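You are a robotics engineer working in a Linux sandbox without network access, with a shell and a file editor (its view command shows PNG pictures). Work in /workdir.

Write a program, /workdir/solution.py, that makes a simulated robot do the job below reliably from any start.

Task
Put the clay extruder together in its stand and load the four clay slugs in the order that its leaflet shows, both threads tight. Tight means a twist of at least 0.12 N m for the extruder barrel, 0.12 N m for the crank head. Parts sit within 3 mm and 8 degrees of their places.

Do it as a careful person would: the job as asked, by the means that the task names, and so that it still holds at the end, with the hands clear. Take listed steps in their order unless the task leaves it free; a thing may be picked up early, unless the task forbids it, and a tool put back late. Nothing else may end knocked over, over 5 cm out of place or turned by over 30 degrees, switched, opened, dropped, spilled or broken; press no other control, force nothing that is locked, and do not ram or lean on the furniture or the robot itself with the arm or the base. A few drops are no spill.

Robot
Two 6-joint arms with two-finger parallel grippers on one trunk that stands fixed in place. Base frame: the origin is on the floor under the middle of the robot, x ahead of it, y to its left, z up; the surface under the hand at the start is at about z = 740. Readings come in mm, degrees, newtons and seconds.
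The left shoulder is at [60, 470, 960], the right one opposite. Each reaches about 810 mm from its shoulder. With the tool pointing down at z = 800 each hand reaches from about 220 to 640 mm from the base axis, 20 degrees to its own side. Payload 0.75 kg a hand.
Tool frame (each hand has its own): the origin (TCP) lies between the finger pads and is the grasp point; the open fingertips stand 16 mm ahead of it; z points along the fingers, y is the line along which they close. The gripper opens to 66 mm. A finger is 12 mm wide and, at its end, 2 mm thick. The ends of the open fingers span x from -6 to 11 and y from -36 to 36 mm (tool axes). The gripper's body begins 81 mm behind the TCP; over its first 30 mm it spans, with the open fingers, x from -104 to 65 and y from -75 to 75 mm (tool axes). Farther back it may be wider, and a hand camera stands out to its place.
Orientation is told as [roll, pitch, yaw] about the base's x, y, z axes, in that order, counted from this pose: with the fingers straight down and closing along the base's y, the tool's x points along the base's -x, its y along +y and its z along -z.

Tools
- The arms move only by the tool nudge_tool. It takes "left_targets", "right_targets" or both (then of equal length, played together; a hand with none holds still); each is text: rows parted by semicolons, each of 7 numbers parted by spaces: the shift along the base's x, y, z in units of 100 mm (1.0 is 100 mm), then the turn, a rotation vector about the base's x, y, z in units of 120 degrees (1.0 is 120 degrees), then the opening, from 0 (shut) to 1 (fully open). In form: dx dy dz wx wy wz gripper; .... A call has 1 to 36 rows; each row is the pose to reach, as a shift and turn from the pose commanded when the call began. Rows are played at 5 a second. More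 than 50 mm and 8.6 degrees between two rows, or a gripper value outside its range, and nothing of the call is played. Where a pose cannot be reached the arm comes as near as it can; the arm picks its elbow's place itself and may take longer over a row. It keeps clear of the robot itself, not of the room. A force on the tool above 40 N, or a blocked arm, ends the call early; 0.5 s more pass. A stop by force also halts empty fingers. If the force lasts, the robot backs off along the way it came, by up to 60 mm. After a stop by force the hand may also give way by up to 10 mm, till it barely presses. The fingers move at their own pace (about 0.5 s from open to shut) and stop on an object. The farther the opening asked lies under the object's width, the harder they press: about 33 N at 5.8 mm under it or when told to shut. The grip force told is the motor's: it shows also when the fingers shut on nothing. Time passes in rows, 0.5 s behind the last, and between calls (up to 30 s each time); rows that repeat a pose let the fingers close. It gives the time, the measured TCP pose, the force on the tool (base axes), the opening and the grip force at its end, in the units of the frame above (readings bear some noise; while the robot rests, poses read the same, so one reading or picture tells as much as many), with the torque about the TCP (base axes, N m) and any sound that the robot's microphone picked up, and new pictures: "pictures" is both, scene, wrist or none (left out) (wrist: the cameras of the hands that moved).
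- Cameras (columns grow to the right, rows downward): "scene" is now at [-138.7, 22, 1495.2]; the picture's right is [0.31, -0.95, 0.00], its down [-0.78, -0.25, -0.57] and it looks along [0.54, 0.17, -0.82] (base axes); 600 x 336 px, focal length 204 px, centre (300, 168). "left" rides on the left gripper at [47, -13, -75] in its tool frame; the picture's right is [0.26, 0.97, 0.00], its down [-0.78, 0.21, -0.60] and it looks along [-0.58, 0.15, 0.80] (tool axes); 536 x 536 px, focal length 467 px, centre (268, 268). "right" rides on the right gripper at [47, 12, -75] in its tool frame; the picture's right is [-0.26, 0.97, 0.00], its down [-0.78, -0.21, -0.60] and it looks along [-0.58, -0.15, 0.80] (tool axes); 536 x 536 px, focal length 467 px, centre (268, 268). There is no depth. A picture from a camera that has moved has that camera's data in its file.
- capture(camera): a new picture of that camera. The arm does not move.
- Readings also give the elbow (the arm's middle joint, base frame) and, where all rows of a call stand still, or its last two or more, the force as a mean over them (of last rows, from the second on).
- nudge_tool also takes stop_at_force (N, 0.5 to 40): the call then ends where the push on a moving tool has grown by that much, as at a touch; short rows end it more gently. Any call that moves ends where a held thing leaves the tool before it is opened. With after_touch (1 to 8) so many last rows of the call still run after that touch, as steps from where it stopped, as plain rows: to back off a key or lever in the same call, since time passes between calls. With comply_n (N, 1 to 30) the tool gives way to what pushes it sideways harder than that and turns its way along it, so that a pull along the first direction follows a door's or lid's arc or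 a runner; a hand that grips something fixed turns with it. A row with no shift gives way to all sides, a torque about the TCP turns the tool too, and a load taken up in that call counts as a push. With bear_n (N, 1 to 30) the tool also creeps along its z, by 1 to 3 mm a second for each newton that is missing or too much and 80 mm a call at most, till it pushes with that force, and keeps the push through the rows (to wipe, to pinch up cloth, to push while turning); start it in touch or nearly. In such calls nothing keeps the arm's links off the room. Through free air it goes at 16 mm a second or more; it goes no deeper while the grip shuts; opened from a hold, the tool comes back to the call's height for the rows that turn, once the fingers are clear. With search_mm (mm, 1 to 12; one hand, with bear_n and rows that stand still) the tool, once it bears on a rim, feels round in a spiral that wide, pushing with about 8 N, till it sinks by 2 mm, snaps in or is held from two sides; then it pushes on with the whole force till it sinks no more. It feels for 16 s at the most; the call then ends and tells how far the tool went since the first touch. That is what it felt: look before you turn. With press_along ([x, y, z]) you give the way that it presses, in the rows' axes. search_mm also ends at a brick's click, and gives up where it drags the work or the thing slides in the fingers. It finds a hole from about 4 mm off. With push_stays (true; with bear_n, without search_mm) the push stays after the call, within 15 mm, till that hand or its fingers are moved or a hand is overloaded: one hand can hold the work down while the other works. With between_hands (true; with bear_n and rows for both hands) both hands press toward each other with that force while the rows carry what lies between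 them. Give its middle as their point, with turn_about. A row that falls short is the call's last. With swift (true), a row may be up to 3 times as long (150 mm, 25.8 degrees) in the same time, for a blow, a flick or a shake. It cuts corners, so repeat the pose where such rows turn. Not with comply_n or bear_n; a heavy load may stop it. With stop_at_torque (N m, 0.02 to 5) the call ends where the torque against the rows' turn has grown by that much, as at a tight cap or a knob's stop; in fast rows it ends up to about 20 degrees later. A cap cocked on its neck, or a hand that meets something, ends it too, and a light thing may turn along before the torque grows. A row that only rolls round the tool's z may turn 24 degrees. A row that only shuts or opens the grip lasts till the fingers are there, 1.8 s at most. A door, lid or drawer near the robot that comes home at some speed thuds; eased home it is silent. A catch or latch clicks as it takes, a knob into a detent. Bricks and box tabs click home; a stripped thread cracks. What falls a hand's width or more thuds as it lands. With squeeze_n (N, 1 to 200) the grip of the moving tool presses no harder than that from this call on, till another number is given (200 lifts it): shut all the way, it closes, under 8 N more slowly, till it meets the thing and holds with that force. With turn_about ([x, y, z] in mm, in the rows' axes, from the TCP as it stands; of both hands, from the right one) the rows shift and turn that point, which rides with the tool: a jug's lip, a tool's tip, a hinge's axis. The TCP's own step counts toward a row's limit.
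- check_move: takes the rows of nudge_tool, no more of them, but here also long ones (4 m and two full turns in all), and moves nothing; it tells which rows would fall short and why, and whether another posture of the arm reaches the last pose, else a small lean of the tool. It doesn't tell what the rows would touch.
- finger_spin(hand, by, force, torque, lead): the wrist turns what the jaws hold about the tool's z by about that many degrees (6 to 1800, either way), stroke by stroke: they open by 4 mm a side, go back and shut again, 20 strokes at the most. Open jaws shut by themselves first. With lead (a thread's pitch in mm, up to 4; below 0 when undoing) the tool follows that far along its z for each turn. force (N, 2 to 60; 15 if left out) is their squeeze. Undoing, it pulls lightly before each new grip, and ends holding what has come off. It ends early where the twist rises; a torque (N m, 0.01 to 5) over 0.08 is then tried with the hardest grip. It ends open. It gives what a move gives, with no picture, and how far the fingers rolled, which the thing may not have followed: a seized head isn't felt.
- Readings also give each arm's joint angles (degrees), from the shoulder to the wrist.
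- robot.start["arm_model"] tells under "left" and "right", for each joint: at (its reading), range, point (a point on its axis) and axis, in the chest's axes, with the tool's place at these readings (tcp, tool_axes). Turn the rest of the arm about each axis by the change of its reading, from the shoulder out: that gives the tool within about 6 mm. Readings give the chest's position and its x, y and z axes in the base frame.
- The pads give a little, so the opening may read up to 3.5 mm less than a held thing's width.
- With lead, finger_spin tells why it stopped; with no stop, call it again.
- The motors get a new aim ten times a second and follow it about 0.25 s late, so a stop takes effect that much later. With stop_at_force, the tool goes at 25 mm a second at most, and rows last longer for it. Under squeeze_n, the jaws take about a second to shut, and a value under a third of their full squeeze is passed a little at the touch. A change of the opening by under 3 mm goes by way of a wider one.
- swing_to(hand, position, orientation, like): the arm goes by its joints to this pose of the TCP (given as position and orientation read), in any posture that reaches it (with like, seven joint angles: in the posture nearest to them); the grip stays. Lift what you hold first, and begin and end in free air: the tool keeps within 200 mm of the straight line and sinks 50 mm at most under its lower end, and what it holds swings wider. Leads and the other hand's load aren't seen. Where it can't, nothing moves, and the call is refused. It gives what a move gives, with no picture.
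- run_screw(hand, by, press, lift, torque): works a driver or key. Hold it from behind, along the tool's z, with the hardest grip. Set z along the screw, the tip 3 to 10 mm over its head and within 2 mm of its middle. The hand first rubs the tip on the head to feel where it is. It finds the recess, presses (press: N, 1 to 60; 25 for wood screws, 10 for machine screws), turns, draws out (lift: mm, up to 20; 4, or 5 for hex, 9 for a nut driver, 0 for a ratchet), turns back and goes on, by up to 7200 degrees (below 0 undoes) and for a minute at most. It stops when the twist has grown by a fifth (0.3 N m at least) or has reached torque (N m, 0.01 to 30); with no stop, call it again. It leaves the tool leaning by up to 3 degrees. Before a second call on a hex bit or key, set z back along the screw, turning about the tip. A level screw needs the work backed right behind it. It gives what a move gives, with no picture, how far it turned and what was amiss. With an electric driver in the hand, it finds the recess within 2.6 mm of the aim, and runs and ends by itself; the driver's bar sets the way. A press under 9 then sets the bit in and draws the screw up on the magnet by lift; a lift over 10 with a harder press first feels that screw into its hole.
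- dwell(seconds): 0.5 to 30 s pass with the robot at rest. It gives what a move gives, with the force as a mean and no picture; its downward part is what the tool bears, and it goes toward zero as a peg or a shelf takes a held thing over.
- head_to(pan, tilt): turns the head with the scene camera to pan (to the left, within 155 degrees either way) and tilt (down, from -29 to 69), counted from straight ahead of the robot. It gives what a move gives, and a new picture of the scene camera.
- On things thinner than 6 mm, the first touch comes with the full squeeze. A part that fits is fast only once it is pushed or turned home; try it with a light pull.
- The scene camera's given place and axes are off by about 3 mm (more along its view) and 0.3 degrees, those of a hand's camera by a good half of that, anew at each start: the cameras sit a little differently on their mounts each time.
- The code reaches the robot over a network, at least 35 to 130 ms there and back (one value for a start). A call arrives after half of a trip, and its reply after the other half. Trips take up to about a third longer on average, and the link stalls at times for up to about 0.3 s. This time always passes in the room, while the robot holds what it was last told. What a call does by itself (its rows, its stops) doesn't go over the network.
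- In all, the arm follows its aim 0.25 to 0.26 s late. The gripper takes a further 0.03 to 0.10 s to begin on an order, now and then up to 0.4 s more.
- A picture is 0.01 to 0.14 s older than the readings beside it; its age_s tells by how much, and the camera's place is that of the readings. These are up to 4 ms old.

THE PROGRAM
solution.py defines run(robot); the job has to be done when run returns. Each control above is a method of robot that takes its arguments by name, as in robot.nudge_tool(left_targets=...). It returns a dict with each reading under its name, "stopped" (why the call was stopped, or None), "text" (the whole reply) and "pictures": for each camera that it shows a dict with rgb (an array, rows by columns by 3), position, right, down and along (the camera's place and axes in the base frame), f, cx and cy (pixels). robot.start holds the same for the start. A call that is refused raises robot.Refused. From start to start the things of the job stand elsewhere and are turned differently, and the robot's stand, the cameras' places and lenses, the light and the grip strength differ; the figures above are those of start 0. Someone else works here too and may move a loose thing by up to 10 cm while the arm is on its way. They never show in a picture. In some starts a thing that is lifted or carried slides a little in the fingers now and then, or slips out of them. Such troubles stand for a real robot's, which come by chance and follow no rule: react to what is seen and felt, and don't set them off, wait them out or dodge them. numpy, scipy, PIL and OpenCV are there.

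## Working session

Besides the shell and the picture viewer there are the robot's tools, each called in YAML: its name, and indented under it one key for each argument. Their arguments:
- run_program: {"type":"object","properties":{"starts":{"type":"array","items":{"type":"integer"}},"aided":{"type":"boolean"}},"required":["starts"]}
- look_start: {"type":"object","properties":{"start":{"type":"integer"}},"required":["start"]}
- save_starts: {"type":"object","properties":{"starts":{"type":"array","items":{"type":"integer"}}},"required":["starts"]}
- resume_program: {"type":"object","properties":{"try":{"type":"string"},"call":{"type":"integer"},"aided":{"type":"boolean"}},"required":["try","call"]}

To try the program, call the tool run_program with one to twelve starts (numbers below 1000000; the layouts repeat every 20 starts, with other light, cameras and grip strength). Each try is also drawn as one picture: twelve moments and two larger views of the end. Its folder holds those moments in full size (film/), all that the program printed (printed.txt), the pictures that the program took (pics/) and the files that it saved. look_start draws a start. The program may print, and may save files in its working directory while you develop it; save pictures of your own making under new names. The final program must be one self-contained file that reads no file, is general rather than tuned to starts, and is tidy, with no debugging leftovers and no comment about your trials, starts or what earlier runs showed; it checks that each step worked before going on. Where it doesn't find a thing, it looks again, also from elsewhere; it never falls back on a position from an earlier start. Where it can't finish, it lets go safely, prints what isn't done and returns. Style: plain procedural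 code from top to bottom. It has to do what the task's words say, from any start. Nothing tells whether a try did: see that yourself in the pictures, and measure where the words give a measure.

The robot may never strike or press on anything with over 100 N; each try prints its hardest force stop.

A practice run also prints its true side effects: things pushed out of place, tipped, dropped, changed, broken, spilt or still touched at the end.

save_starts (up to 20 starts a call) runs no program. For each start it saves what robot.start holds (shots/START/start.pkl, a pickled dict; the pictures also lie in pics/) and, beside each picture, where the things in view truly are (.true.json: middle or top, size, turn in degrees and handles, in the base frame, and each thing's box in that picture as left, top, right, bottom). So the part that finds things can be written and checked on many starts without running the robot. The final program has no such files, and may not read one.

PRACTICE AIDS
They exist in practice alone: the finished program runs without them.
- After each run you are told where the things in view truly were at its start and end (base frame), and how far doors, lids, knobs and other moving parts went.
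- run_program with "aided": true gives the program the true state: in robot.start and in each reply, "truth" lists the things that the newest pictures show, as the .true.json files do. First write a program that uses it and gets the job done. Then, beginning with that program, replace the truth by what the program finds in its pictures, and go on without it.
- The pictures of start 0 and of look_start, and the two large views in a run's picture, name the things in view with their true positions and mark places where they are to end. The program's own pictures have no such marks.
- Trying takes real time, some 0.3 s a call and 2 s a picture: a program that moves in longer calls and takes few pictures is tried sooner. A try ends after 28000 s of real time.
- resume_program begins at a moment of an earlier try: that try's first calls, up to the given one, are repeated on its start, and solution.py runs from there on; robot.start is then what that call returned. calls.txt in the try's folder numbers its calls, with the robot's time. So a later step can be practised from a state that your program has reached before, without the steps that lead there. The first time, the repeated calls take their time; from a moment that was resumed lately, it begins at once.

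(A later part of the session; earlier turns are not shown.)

```bash
cd /workdir; ls; ls dev | head -100; grep -n "pressing=True\|DIE_FROM_NEAR\|bumps\|mirror image. A picture" dev/src/*.py; wc -l dev/src/*.py solution.py; ls runs | tail -30
```

```text
__pycache__
dev
pics
runs
shots
solution.py
start0
view
an1.py
an10.py
an11.py
an12.py
an13.py
an14.py
an15.py
an16.py
an18.py
an18b.py
an19.py
an2.py
an20.py
an21.py
an22.py
an23.py
an24.py
an25.py
an26.py
an27.py
an3.py
an30.py
an31.py
an32.pkl
an32.py
an33.py
an34.py
an35.py
an36.py
an37.py
an38.py
an4.py
an40.py
an41.pkl
an41.py
an42.py
an43.py
an44.py
an5.py
an50.py
an51.py
an52.py
an53.py
an54.py
an55.py
an6.py
an60.pkl
an60.py
an61.pkl
an61.py
an62.py
an63.py
an7.py
an8.py
an9.py
build.py
calfit.py
calib.pkl
calls.py
cj.py
cl.py
crop.py
dbg.py
dr.py
e1.py
e2.py
e3.py
e4.py
e_survey.py
ed.py
exp1.py
exp2.py
exp3.py
fing.py
fingerfit.py
kin.py
lg.sh
mont.py
ov.py
p30.py
p31.py
p32.py
p33.py
p34.py
p35.py
p36.py
p37.py
p38.py
p48.py
p49.py
p50.py
p51.py
p52.py
p53.py
p54.py
partfit.py
partfit2.py
pics.py
plot.py
shapefit.py
dev/src/10_parts.py:10:DIE_FROM_NEAR = make_shape([cylinder(12.4, 0, 4, 0.8)], [loop(11.6, 4), loop(12.4, 3.2)], 0.5)
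dev/src/30_arm.py:135:            job["bumps"] += "force" in (reply["stopped"] or "")
dev/src/40_see.py:42:    shape = raised(DIE_FROM_NEAR if load["name"] == "die" else part["shape"], -part["grip"][0])
dev/src/50_find.py:198:    From the side, a small part that leans looks like its mirror image. A picture from above tells the two apart.
dev/src/60_handle.py:180:def let_go(job, arm, height, back=0.0, pressing=True):
dev/src/80_run.py:54:    """Do the leaflet's step for one part and check it. Try again where it goes wrong, but not after two bumps."""
dev/src/80_run.py:55:    job["bumps"] = 0
dev/src/80_run.py:70:        if job["bumps"] > 1:
dev/src/80_run.py:78:               stand=None, clutter=[], places={}, put_in=[], seats={}, fallen=set(), bumps=0)
    99 dev/src/00_head.py
    67 dev/src/10_parts.py
   143 dev/src/20_fit.py
   145 dev/src/25_spot.py
   217 dev/src/30_arm.py
   114 dev/src/35_clear.py
   137 dev/src/40_see.py
   243 dev/src/50_find.py
   335 dev/src/60_handle.py
   127 dev/src/65_check.py
   108 dev/src/70_screw.py
    95 dev/src/80_run.py
  1984 solution.py
  3814 total
050_start317
050_start348
050_start351
050_start355
051_start360
051_start361
051_start362
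051_start364
051_start365
051_start369
051_start370
051_start371
051_start372
051_start374
051_start377
051_start378
052_start365
053_start365
054_start383
054_start385
054_start386
054_start387
054_start388
054_start391
054_start393
054_start394
054_start395
054_start396
054_start398
054_start399
```

```bash
cd /workdir; ls dev | tail -n +100; cat dev/build.py; cat dev/dbg.py; cat dev/e1.py; ls -la runs/054_start383 runs/054_start393 runs/054_start385; df -h . ; nproc
```

```text
shapefit.py
show.py
src
src_v1
src_v2
src_v3
src_v4
src_v5
src_v6
src_v7
standfit.py
standfit2.py
standposes.pkl
sum.py
t.py
t_drop.py
t_leaf.py
t_plan.py
t_plan2.py
t_scene.py
t_spot.py
table.py
vis0.py
x1.py
x2.py
x_ck.py
x_drop.py
x_drop3.py
x_res.py
x_settle.py
zoom.py
zoom2.py
import sys,glob
src=''.join(open(f).read() for f in sorted(glob.glob('/workdir/dev/src/*.py')))
for extra in sys.argv[1:]: src+='\n\n'+open(extra).read()
open('/workdir/solution.py','w').write(src)
compile(src,'solution.py','exec');print(len(src.splitlines()),'lines')
import pickle,os,time,sys
np.set_printoptions(precision=1,suppress=True,linewidth=220)
class Wrap:
    def __init__(s,robot): s.r=robot;s.start=robot.start;s.Refused=robot.Refused;s.n=0;s.t=0;s.last=robot.start
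    def __getattr__(s,name):
        f=getattr(s.r,name)
        def g(**k):
            s.n+=1;r=f(**k);s.t=r.get('clock',s.t);s.last=r
            if r.get('stopped'): log('STOP',name,r['stopped'])
            known=('clock','left_','right_','chest','head pan','stops so','left joints','right joints')
            extra=[l for l in r['text'].splitlines() if l.strip() and not l.startswith(known)]
            if extra: log('TEXT',name,' | '.join(extra)[:400])
            return r
        return g
W=None;NV=[0]
LOG=[None]
def log(*a):
    LOG[0]=LOG[0] or open('log.txt','w');print('%4d %6.1f'%(W.n,W.t),*a,flush=True,file=LOG[0])
def fitstr(f): return 'share %.2f n %d p %s r %s sd %s'%(f['share'],f['count'],f['p'],turn_of(f['R']),np.sqrt(np.diag(f['cov'])))
_make_view=make_view
def make_view(pic):
    v=_make_view(pic);v['rgb']=np.asarray(pic['rgb']);return v
def overlay(v,shape,R,p,tag):
    P,uv,n,o=edge_points(v,shape,R,p);im=np.ascontiguousarray(v['rgb'][::-1,::-1,::-1]);uv=535-uv;size=400
    im=(255*(im/255.)**.75).astype(np.uint8)
    c,hf=((uv.min(0)+uv.max(0))/2,np.ptp(uv,axis=0).max()/2+25) if len(uv) else (np.array([268,268]),268)
    s=size/(2*hf);M=np.array([[s,0,-(c[0]-hf)*s],[0,s,-(c[1]-hf)*s]]);o=cv2.warpAffine(im,M,(size,size),flags=cv2.INTER_CUBIC)
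    for u in uv: cv2.circle(o,tuple(int(x) for x in M@np.r_[u,1]*8),8,(0,0,255),-1,cv2.LINE_AA,3)
    NV[0]+=1;cv2.putText(o,'%d %s'%(W.n,tag),(3,14),0,.5,(0,255,255));os.makedirs('ov',exist_ok=True);cv2.imwrite('ov/%04d_%03d_%s.png'%(W.n,NV[0],tag.split()[0]),o)
def keep(v,**k):
    os.makedirs('views',exist_ok=True)
    pickle.dump(dict({a:b for a,b in v.items() if a!='smooth'},**k),open('views/%04d_%03d.pkl'%(W.n,NV[0]),'wb'))
_best_fit=best_fit
def best_fit(view,shape,starts,spread,search):
    f=_best_fit(view,shape,starts,spread,search);who=sys._getframe(1).f_code.co_name
    log('  fit',who,fitstr(f),'from',starts[0][1]);overlay(view,shape,f['R'],f['p'],who+' %.2f'%f['share']);keep(view,who=who,fit=f,start=starts[0],shape=shape)
    return f
_fit_fallen=fit_fallen
def fit_fallen(view,name,turns,*a):
    f=_fit_fallen(view,name,turns,*a);shape=PARTS[name]['shape'];who='fallen'
    if a[1:]==(4,20) and f['share']<0.85 or a[1:]==(3,10) and f['share']<0.62: return f
    log('  fit fallen',name,'lean %.0f hd %.0f'%(lean(f['R']),heading(f['R'][:,2])),fitstr(f),'from',a[0])
    if f['share']>0.5 or len(turns)==1: overlay(view,shape,f['R'],f['p'],who+' %.2f'%f['share']);keep(view,who=who,fit=f,shape=shape)
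    return f
_steer=steer;_move=move;TR=[None]
def move(job,arm,poses,*a,**k):
    _move(job,arm,poses,*a,**k)
    if TR[0]: TR[0]()
def steer(job,arm,R,p,*a,**k):
    out=[]
    def note():
        Rn,pn=tool_pose(arm);m=p-pn;out.append('%.1f,%.1f,%.1f/%.1f'%(*m,np.linalg.norm(turn_of(R@Rn.T))))
    note();TR[0]=note
    try: return _steer(job,arm,R,p,*a,**k)
    finally: TR[0]=None;log('  steer',*a,' '.join(out),'| lead',arm['trim'])
_travel=travel
def travel(job,arm,R,p,*a,**k):
    t=W.t;_travel(job,arm,R,p,*a,**k);log('  travel',arm['side'],'%.0fs'%(W.t-t),'miss',p-tool_pose(arm)[1])
def state(arm,tag):
    r=arm['reply'];s=arm['side'];R,p=tool_pose(arm)
    log(' ',tag,'tcp',p,'yaw %.1f'%(heading(R[:,1])-90),'F',np.array(r[s+'_force']),'T',r[s+'_torque'][2],'op',arm['opening'])
_stroke=stroke
def stroke(job,arm,name,angle,*a,**k):
    state(arm,'grip');out=[];p0=tool_pose(arm)[1];y0=heading(tool_pose(arm)[0][:,1]);tw=PARTS[name]['twist'];dev=[]
    def ax(): R,p=tool_pose(arm);return p+R@[tw[1],0,tw[2]]
    a0=ax()
    def note(): out.append('%.0f'%(100*twist_felt(arm)));dev.append(ax()-a0)
    TR[0]=note
    try: r=_stroke(job,arm,name,angle,*a,**k)
    finally:
        TR[0]=None;log('  twists',' '.join(out))
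    log('  stroke %.0f turned %.0f'%(angle,(y0-heading(tool_pose(arm)[0][:,1]))%360),'dev',np.min(dev,0),np.max(dev,0),'op',arm['opening']);return r
def brief(x):
    if isinstance(x,dict): return x['side'] if 'side' in x else '' if 'robot' in x or 'smooth' in x else '{'+' '.join('%s=%s'%(k,brief(v)) for k,v in x.items())+'}'
    if isinstance(x,np.ndarray): return 'R'+str(turn_of(x)) if x.shape==(3,3) else str(x)
    if isinstance(x,(tuple,list)): return '('+' '.join(brief(v) for v in x[:6])+')'
    if isinstance(x,float): return '%.2f'%x
    return str(x)
def traced(name,before=False):
    f=globals()[name]
    def g(*a,**k):
        if before: log(name,*[brief(x) for x in a])
        try: r=f(*a,**k)
        except Trouble as e: log(name,'TROUBLE',e);raise
        if not before: log(' ',name,*([] if before else [brief(x) for x in a]),'->',brief(r))
        return r
    globals()[name]=g
_press_down=press_down
def press_down(job,arm,R,p,*a,**k):
    global glide
    g=glide;out=[]
    def glide(job,arm,*b,**kk):
        g(job,arm,*b,**kk)
        if len(b)>3: out.append('%g:%.1f,%.1f,%.1f'%(b[3],*(tool_pose(arm)[1]-p)))
    try: return _press_down(job,arm,R,p,*a,**k)
    finally: glide=g;log('  down',' '.join(out))
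_ring_share=ring_share;RINGS=[]
def ring_share(v,ring):
    r=_ring_share(v,ring);RINGS.append(r)
    if len(RINGS)==42: log('  rings %.2f'%max(RINGS),''.join('%d'%min(9,10*x) for x in RINGS));RINGS.clear()
    return r
_rise=rise
def rise(job,arm,h):
    p=tool_pose(arm)[1];_rise(job,arm,h);log('  rise',h,tool_pose(arm)[1]-p)
for _n in('plan','line_up','measure_mouth','lower','perched','fingertip_room','plan_strokes','measure_seat'): traced(_n)
for _n in('locate','pick','put_in','look_at','screw','poke','set_down','turn_over','note_loss','recover','check_inside'): traced(_n,True)
_set_fingers=set_fingers
def set_fingers(job,arm,opening,**k):
    _set_fingers(job,arm,opening,**k);log('  fingers',opening,'->',arm['opening'],arm['reply'][arm['side']+'_grasp_force'])
def checkpoint(job,tag):
    os.makedirs('ck',exist_ok=True);pickle.dump({k:v for k,v in job.items() if k!='robot'},open('ck/%04d_%s.pkl'%(W.n,tag),'wb'));log('CHECKPOINT',tag)
def restore(path):
    job=pickle.load(open(path,'rb'));job['robot']=W;W.n=int(os.path.basename(path)[:4]);return job
def snap(job,arm,tag):
    v=tool_view(job,arm);os.makedirs('ov',exist_ok=True);im=np.ascontiguousarray(v['rgb'][::-1,::-1,::-1]);NV[0]+=1
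    cv2.putText(im,'%d %s'%(W.n,tag),(3,14),0,.5,(0,255,255));cv2.imwrite('ov/%04d_%03d_snap.png'%(W.n,NV[0]),im)
    R,p=tool_pose(arm);keep(dict(v,R=R@v['R'],p=R@v['p']+p),who=tag,stand=job['stand'])

def guarded(body):
    def run(robot):
        global W;W=Wrap(robot)
        try: body(W)
        except Exception as e:
            import traceback;log(traceback.format_exc());print('EXC',repr(e))
    return run

CALLS=[]
_play=play
def play(job,arm,poses,*a,**k):
    before=arm['aim'];r=_play(job,arm,poses,*a,**k);rp=arm['reply'];sd=arm['side']
    CALLS.append(dict(n=W.n,t=W.t,side=sd,rows=len(poses),qc=inverse(arm,*poses[-1]),qr=inverse(arm,*arm['read']),qj=np.delete(rp[sd+'_joint angles'],2),aim=poses[-1],read=arm['read'],true=tool_pose(arm),
        F=rp[sd+'_force'],T=rp[sd+'_torque'],op=arm['opening'],stopped=r,tag=TAG[0],load=arm['load'] and dict(arm['load'])))
    with open('calls.pkl','ab') as f: pickle.dump(CALLS[-1],f)
    return r
TAG=['']

_print=print
def print(*a,**k):
    _print(*a,**k)
    if 'file' not in k: log('PRINT',*a)
_add_part=add_part
def add_part(job,name):
    checkpoint(job,name);_add_part(job,name)
_screw=screw
def screw(job,name):
    checkpoint(job,name+'_in');_screw(job,name)
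_calibrate=calibrate
def calibrate(job):
    log('stand',brief(job['stand']),job['order']);_calibrate(job);log('stand',brief(job['stand']),[a['offsets'] for a in job['arms']])
run=guarded(run)
runs/054_start383:
total 40
drwxr-xr-x   4 agent agent  4096 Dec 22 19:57 .
drwxr-xr-x 218 agent agent 12288 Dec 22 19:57 ..
drwxr-xr-x   2 agent agent 20480 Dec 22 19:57 ov
drwxr-xr-x   2 agent agent  4096 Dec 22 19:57 views

runs/054_start385:
total 24
drwxr-xr-x   4 agent agent  4096 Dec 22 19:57 .
drwxr-xr-x 218 agent agent 12288 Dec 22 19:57 ..
drwxr-xr-x   2 agent agent  4096 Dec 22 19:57 ov
drwxr-xr-x   2 agent agent  4096 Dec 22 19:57 views

runs/054_start393:
total 24
drwxr-xr-x   4 agent agent  4096 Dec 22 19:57 .
drwxr-xr-x 218 agent agent 12288 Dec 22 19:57 ..
drwxr-xr-x   2 agent agent  4096 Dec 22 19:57 ov
drwxr-xr-x   2 agent agent  4096 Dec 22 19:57 views
Filesystem      Size  Used Avail Use% Mounted on
/dev/vda        252G  8.0G   74G  10% /
2
```

```bash
cd /workdir; cat dev/src/00_head.py dev/src/10_parts.py dev/src/20_fit.py
```

```text
"""Put the clay extruder together in its stand, load the slugs, and tighten both threads.

Lengths are in mm and angles in degrees. A pose is a rotation matrix R and a position p.
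The arms are soft and their readings are off, so every target is measured with the hand's own
camera, by fitting the known shapes to its picture, and the hand is then steered to it in small steps.
"""
import contextlib
import itertools

import cv2
import numpy as np
from scipy.spatial import ConvexHull
from scipy.spatial.transform import Rotation

TABLE = 740.0
UP = np.array([0.0, 0.0, 1.0])
DOWN = np.diag([-1.0, 1.0, -1.0])


class Trouble(Exception):
    """A step did not work."""


# ---------------------------------------------------------------- geometry

def turn(vector):
    """The rotation matrix of a rotation vector."""
    return cv2.Rodrigues(np.radians(np.asarray(vector, float)))[0]


def turn_of(matrix):
    """The rotation vector of a rotation matrix."""
    return Rotation.from_matrix(matrix).as_rotvec(degrees=True)


def heading(vector):
    """The angle of a vector's first two coordinates."""
    return np.degrees(np.arctan2(vector[1], vector[0]))


def lean(R):
    """The angle between a frame's z axis and the vertical."""
    return np.degrees(np.arccos(np.clip(R[2, 2], -1, 1)))


def wrapped(angle, period=360.0):
    """The angle less the nearest multiple of the period."""
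    return (angle + period / 2) % period - period / 2


def pointing(yaw, tilt):
    """A tool orientation: fingers down, swung forward by tilt, then turned about the vertical by yaw."""
    return turn(UP * yaw) @ turn([0, -tilt, 0]) @ DOWN


def loop(radius, z, sides=36):
    """A closed level polygon round the z axis; with six sides, its flats face along x."""
    angles = (np.arange(sides + 1) + 0.5) * 2 * np.pi / sides
    radius = radius / np.cos(np.pi / sides) if sides == 6 else radius
    return np.c_[radius * np.cos(angles), radius * np.sin(angles), np.full(sides + 1, float(z))]


def lathe(profile, sides=36):
    """The corners of a convex solid with this profile of (radius, height) pairs."""
    return np.vstack([loop(radius, z, sides)[:-1] for radius, z in profile])


def cylinder(radius, low, high, bevel=0.0, sides=36):
    """The corners of an upright cylinder or prism with bevelled ends."""
    return lathe([(radius - bevel, low), (radius, low + bevel), (radius, high - bevel), (radius - bevel, high)], sides)


def box(low, high, bevel=0.0):
    """The corners of a box with bevelled edges."""
    signs = np.array(list(itertools.product((-1, 1), repeat=3)))
    middle, half = (np.array(high) + low) / 2, (np.array(high) - low) / 2
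    return np.vstack([middle + signs * (half - bevel + bevel * axis) for axis in np.eye(3)])


def make_shape(solids, creases=(), sunk=0.0):
    """A shape: convex solids, and lines on them that show as edges, up to `sunk` below their tops."""
    lowered = [np.c_[points[:, :2], np.minimum(points[:, 2], points[:, 2].max() - sunk)] for points in solids]
    planes = [np.unique(ConvexHull(points).equations.round(4), axis=0) for points in lowered]
    return dict(solids=list(solids), creases=list(creases), planes=planes)


def placed(shape, R, p):
    """A shape turned by R and then shifted by p."""
    return dict(solids=[points @ R.T + p for points in shape["solids"]],
                creases=[points @ R.T + p for points in shape["creases"]],
                planes=[np.c_[faces[:, :3] @ R.T, faces[:, 3] - faces[:, :3] @ R.T @ p] for faces in shape["planes"]])


def raised(shape, z):
    return placed(shape, np.eye(3), UP * z)


def joined(shapes):
    return {key: [item for shape in shapes for item in shape[key]] for key in ("solids", "creases", "planes")}


# ---------------------------------------------------------------- the things of the job

STAND = make_shape([box([-54.6, -75, -1.1], [54.6, 75, 13.9], 1.4), lathe([(23.1, 35.8), (23.1, 50.75)], 6),
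                    box([22, -14, 13], [46.6, 14, 51], 2)],
                   [loop(17.85, 50.75, 6), loop(16.4, 49.6, 6), loop(23.1, 50.75, 6)], 1.6)
NOZZLE = make_shape([cylinder(15.87, 0, 18, 0.9, 6)], [loop(13.05, 16.7), loop(14.3, 18), loop(7.2, 0)], 1.5)
DIE = make_shape([cylinder(12.3, 0, 4, 0.7)], [loop(2.7, 4, 4)], 0.5)
DIE_FROM_NEAR = make_shape([cylinder(12.4, 0, 4, 0.8)], [loop(11.6, 4), loop(12.4, 3.2)], 0.5)
BARREL = make_shape([cylinder(12.6, 0, 85, 0.7), cylinder(14.9, 50.2, 68.6)], [loop(11.2, 85), loop(14.9, 68.6)], 1.0)
SLUG = make_shape([cylinder(9.2, 0, 15, 1.2)], [loop(9.1, 13.9)], 0.7)
PISTON = make_shape([cylinder(9.3, 0, 16, 1.0)], [loop(8.4, 16)], 1.2)
CRANK = make_shape([cylinder(16.87, 0, 18.2, 1.0), cylinder(3.95, 17, 70, 0, 16), cylinder(6.4, 66.4, 79.4, 0.8, 20)]
                   + [cylinder(*size)[:, [0, 2, 1]] + UP * 73 for size in
                      ((2.65, -30, 30, 0, 12), (4.8, 27.6, 37, 1, 16), (4.8, -37, -27.6, 1, 16))])

# The leaflet's frame has its origin in the middle of its foot. A place on it is (0, to the left, up the page).
PAGE = turn([0, 30, 0])
LEAFLET = make_shape([box([0, -210, 2], [1, 210, 305]) @ PAGE.T],
                     [np.array([[0, -106, 17], [0, -197, 17], [0, -197, 84], [0, -106, 84], [0, -106, 17]]) @ PAGE.T])
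SLUG_ICONS = [(0, left, 175) for left in (110, 10, -90, -190)]

# Colours as tints: the logarithms of red to green, blue to green and brightness, against the background.
TINTS = dict(purple=(0.24, 0.73, -0.2), pink=(0.8, 0.5, -0.12), white=(0.09, 0.08, 0.3), black=(0, 0.03, -0.5),
             brass=(0.21, -0.47, -0.22), blue=(-0.48, 0.52, -0.4), brown=(0.31, -0.08, -0.33),
             teal=(-0.09, 0.06, -0.07), steel=(0.1, 0.11, 0))
SLUG_COLOURS = ("purple", "white", "pink", "black")

# What else may stand about: something small, and the neighbours' leaflets on both sides of the job's own.
SMALL_THING = cylinder(13, 0, 17)
NEIGHBOURS = make_shape([box([0, y, 0], [60, y + 500, 305]) @ PAGE.T for y in (-780, 280)])

# The block that carries the robot's arms hangs over the near edge of the table, and shades a strip of it.
BASE_EDGE, BASE_TOP, SHADE_EDGE = 172.0, 835.0, 220.0
BASE = make_shape([box([-200, -600, 0], [BASE_EDGE, 600, BASE_TOP])])

# marks: what shows from afar, as (colour or None for any, height, radius, weight).
# body: the height of the middle of its thickest piece. looks: the colours that this piece may seem to have.
# grip: the height on the part that goes between the pads, and where that lies in the tool's frame (x, z).
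# twist: the same for screwing the part in. width: its width at the grip. squeeze and weight are in N.
# period: the pads may close along the part's x axis and at every multiple of this angle from it; 0 for any angle.
# entering: how deep it is lowered into the mouth, the least depth that shows it went in, and how hard it is pressed.
# rest, seat: the height of its foot over the table when it is put in, and when it is home; loose parts have neither.
PARTS = {
    "nozzle": dict(shape=NOZZLE, height=18, width=32, grip=(10, 3, 16), period=60, squeeze=30, weight=0.2,
                   entering=(7.5, 4, 2), rest=42, seat=42, body=9, looks=["blue"], marks=[("blue", 11, 18, 1.0)]),
    "die": dict(shape=DIE, height=4, width=24.6, grip=(-0.3, 3, 16), period=0, squeeze=15, weight=0.1,
                entering=(0, 0, 0), body=2, looks=["steel", "white"], marks=[("brown", 3, 26, 1.6)]),
    "barrel": dict(shape=BARREL, height=85, width=25.2, grip=(24, 3, 10), twist=(59, 0, 5), period=0, squeeze=35,
                   weight=0.4, entering=(6, 2, 1), rest=55.5, seat=50.7, body=59, looks=["black"],
                   marks=[("black", 55, 14, 0.7), (None, 84, 12, 0.3), (None, 8, 13, 0.5), (None, -25, 10, -0.3)]),
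    "piston": dict(shape=PISTON, height=16, width=18.6, grip=(8.5, 3, 16), period=0, squeeze=20, weight=0.3,
                   entering=(5.5, 2.5, 1), body=8, looks=["brass"], marks=[("brass", 9, 11, 1.0)]),
    "crank": dict(shape=CRANK, height=79, width=34, grip=(10, 3, 11), twist=(9, 0, 11), period=180, squeeze=35,
                  weight=0.5, entering=(6, 2, 1), rest=130, seat=125.5, body=9, looks=["blue"],
                  marks=[("blue", 9, 18, 0.8), (None, 45, 5, 0.5), (None, 73, 8, 0.3)]),
}
PARTS.update({colour: dict(shape=SLUG, height=15, width=18.4, grip=(8, 3, 16), period=0, squeeze=12, weight=0.1,
                           entering=(5.5, 2.5, 1), body=7.5, looks=[colour], marks=[(colour, 9, 11, 1.0)])
              for colour in SLUG_COLOURS})
TALL_PARTS = ("crank", "barrel")


def called(name):
    """What a part is called in messages."""
    return f"the {name} slug" if name in SLUG_COLOURS else f"the {name}"


# ---------------------------------------------------------------- fitting shapes to pictures

def project(view, points):
    """Pixel coordinates of base-frame points."""
    local = (np.asarray(points, float) - view["p"]) @ view["R"]
    return local[..., :2] / np.maximum(local[..., 2:], 1.0) * view["f"] + view["c"]


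def at_height(view, pixels, z):
    """The base-frame points at height z that lie behind these pixels."""
    flat = (np.asarray(pixels, float) - view["c"]) / view["f"]
    rays = np.concatenate([flat, np.ones_like(flat[..., :1])], -1) @ view["R"].T
    return view["p"] + rays * (z - view["p"][2]) / np.minimum(rays[..., 2:], -1e-3)


def sample(image, pixels):
    """An image's values at a two-dimensional array of pixel coordinates."""
    pixels = np.asarray(pixels, np.float32)
    return cv2.remap(image, pixels[..., 0], pixels[..., 1], cv2.INTER_LINEAR, borderMode=cv2.BORDER_REPLICATE)


def seen_at(view, image, points):
    """The values that an image of this view has at a list of base-frame points."""
    return sample(image, project(view, points)[None])[0]


def visible(view, pixels):
    """Which pixels lie inside the picture and are not covered by the hand or its load."""
    rows, columns = view["covered"].shape
    u, v = np.round(pixels).astype(int).T
    inside = (u > 3) & (v > 3) & (u < columns - 4) & (v < rows - 4)
    return inside & (view["covered"][np.clip(v, 0, rows - 1), np.clip(u, 0, columns - 1)] == 0)


def outlines(view, shape, R, p):
    """The lines of a shape that may show as edges: each solid's silhouette, then the creases."""
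    lines = []
    for points in shape["solids"]:
        order = cv2.convexHull(project(view, points @ R.T + p).astype(np.float32), returnPoints=False)[:, 0]
        lines.append(points[np.append(order, order[0])])
    return lines + shape["creases"]


def edge_points(view, shape, R, p, spacing=4.0):
    """Visible points along a shape's edges: in its own frame, in pixels, their normals, and their lines."""
    points, normals, owners = [], [], []
    for owner, line in enumerate(outlines(view, shape, R, p)):
        steps = np.diff(project(view, line @ R.T + p), axis=0)
        lengths = np.linalg.norm(steps, axis=1) + 1e-9
        ends = np.cumsum(lengths)
        along = np.arange(spacing / 2, min(ends[-1], 4000.0), spacing)
        k = np.searchsorted(ends, along)
        points.append(line[k + 1] - (line[k + 1] - line[k]) * ((ends[k] - along) / lengths[k])[:, None])
        normals.append(steps[k][:, ::-1] * [1, -1] / lengths[k, None])
        owners.append(np.full(len(k), owner))
    points, normals, owners = np.vstack(points), np.vstack(normals), np.concatenate(owners)
    pixels = project(view, points @ R.T + p)
    keep = visible(view, pixels)
    points, pixels, normals, owners = points[keep], pixels[keep], normals[keep], owners[keep]
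    to_eye = R.T @ (view["p"] - p) - points
    keep = np.ones(len(points), bool)
    for planes in shape["planes"]:
        facing = to_eye @ planes[:, :3].T
        cross = -(points @ planes[:, :3].T + planes[:, 3] + 0.15) / np.where(np.abs(facing) < 1e-9, 1e-9, facing)
        keep &= np.where(facing < 0, cross, 0).max(1).clip(0) >= np.where(facing >= 0, cross, 1).min(1)
    return points[keep], pixels[keep], normals[keep], owners[keep]


def edge_profiles(view, pixels, normals, reach):
    """Offsets along each normal, and how clear an edge lies at each of them (0 to 1)."""
    offsets = np.arange(-reach - 1.5, reach + 1.6, 0.5)
    line = pixels[:, None] + offsets[None, :, None] * normals[:, None]
    sideways = normals[:, None, ::-1] * [1, -1]
    colour = sum(sample(view["smooth"], line + k * sideways) for k in (-1.5, 0.0, 1.5)) / 3
    change = np.linalg.norm(colour[:, 4:] - colour[:, :-4], axis=2)
    before, middle, after = change[:, :-2], change[:, 1:-1], change[:, 2:]
    peak = (middle >= before) & (middle > after)
    shift = 0.25 * (before - after) / np.minimum(before - 2 * middle + after, -1e-6)
    contrast = middle / (colour[:, 3:-3].mean(2) + 25)
    return offsets[3:-3] + np.where(peak, shift, 0), peak * contrast ** 2 / (contrast ** 2 + 0.12 ** 2)


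def best_shift(view, pixels, normals, reach):
    """The shift in pixels that lays the most edge points on edges."""
    _, clear = edge_profiles(view, pixels, normals, int(reach * 1.5))
    clear = cv2.GaussianBlur(clear.astype(np.float32), (11, 1), 2.5)
    grid = np.arange(-reach, reach + 0.1, 1.5)
    shifts = np.stack(np.meshgrid(grid, grid), -1).reshape(-1, 2)
    index = np.round(shifts @ normals.T * 2 + (clear.shape[1] - 1) / 2).astype(int)
    score = clear[np.arange(len(pixels)), index.clip(0, clear.shape[1] - 1)].sum(1)
    return shifts[np.argmax(score * (1 - 0.1 * (shifts ** 2).sum(1) / reach ** 2))]


def fit_shape(view, shape, R, p, spread, search=0):
    """Move a shape from the pose R, p until its edges lie on those of the picture.

    spread: how far the pose may be off (mm along, then degrees about, the base axes).
    search: how many pixels off it may be at first.
    Gives the pose, the share of edge points that met an edge, their number, and the covariance.
    """
    R_given, p_given = R, np.array(p, float)
    p = p_given.copy()
    spread = np.maximum(spread, 1e-3)
    prior = np.diag(1.0 / spread ** 2)
    result = dict(R=R, p=p, share=0.0, count=0, cov=np.linalg.inv(prior))
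    for reach, widths in ((search, ()), (8, (4, 3, 2)), (5, (2, 1.5, 1)), (3, (1, 0.8, 0.7))):
        points, pixels, normals, _ = edge_points(view, shape, R, p)
        if len(points) < 12:
            return result
        if not widths:
            if reach:
                middle = R @ points.mean(0) + p
                slope = (project(view, middle + np.diag(spread[:3])) - project(view, middle)).T
                p = p + spread[:3] * (np.linalg.pinv(slope) @ best_shift(view, pixels, normals, reach))
            continue
        offsets, clear = edge_profiles(view, pixels, normals, reach)
        for width in np.repeat(widths, 2):
            arms = points @ R.T
            local = (arms + p - view["p"]) @ view["R"]
            flat = local[:, :2] / local[:, 2:]
            moved = ((flat * view["f"] + view["c"] - pixels) * normals).sum(1)
            slope = np.c_[normals, -(flat * normals).sum(1)] * view["f"] / local[:, 2:] @ view["R"].T
            jacobian = np.c_[slope, np.radians(np.cross(arms, slope))]
            gaps = offsets - moved[:, None]
            match = clear * np.exp(-0.5 * (gaps / width) ** 2)
            total = match.sum(1) + 1e-9
            weight = total / (total + 0.25) / (4 * width ** 2)
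            information = jacobian.T * weight @ jacobian + prior
            drift = np.r_[p - p_given, turn_of(R @ R_given.T)]
            step = np.linalg.solve(information, jacobian.T @ (weight * (match * gaps).sum(1) / total) - prior @ drift)
            R, p = turn(step[3:]) @ R, p + step[:3]
    met = (clear * (np.abs(gaps) < 1.3)).max(1)
    return dict(R=R, p=p, share=float(np.minimum(2 * met, 1).mean()), count=len(points), cov=np.linalg.inv(information))


def cover(view, shape, R, p, margin=5):
    """Mark the part of the picture that a shape hides."""
    for points in shape["solids"]:
        hull = cv2.convexHull(project(view, points @ R.T + p).clip(-9000, 9000).astype(np.int32))
        cv2.fillConvexPoly(view["covered"], hull, 1)
        cv2.polylines(view["covered"], [hull], True, 1, 2 * margin)
```

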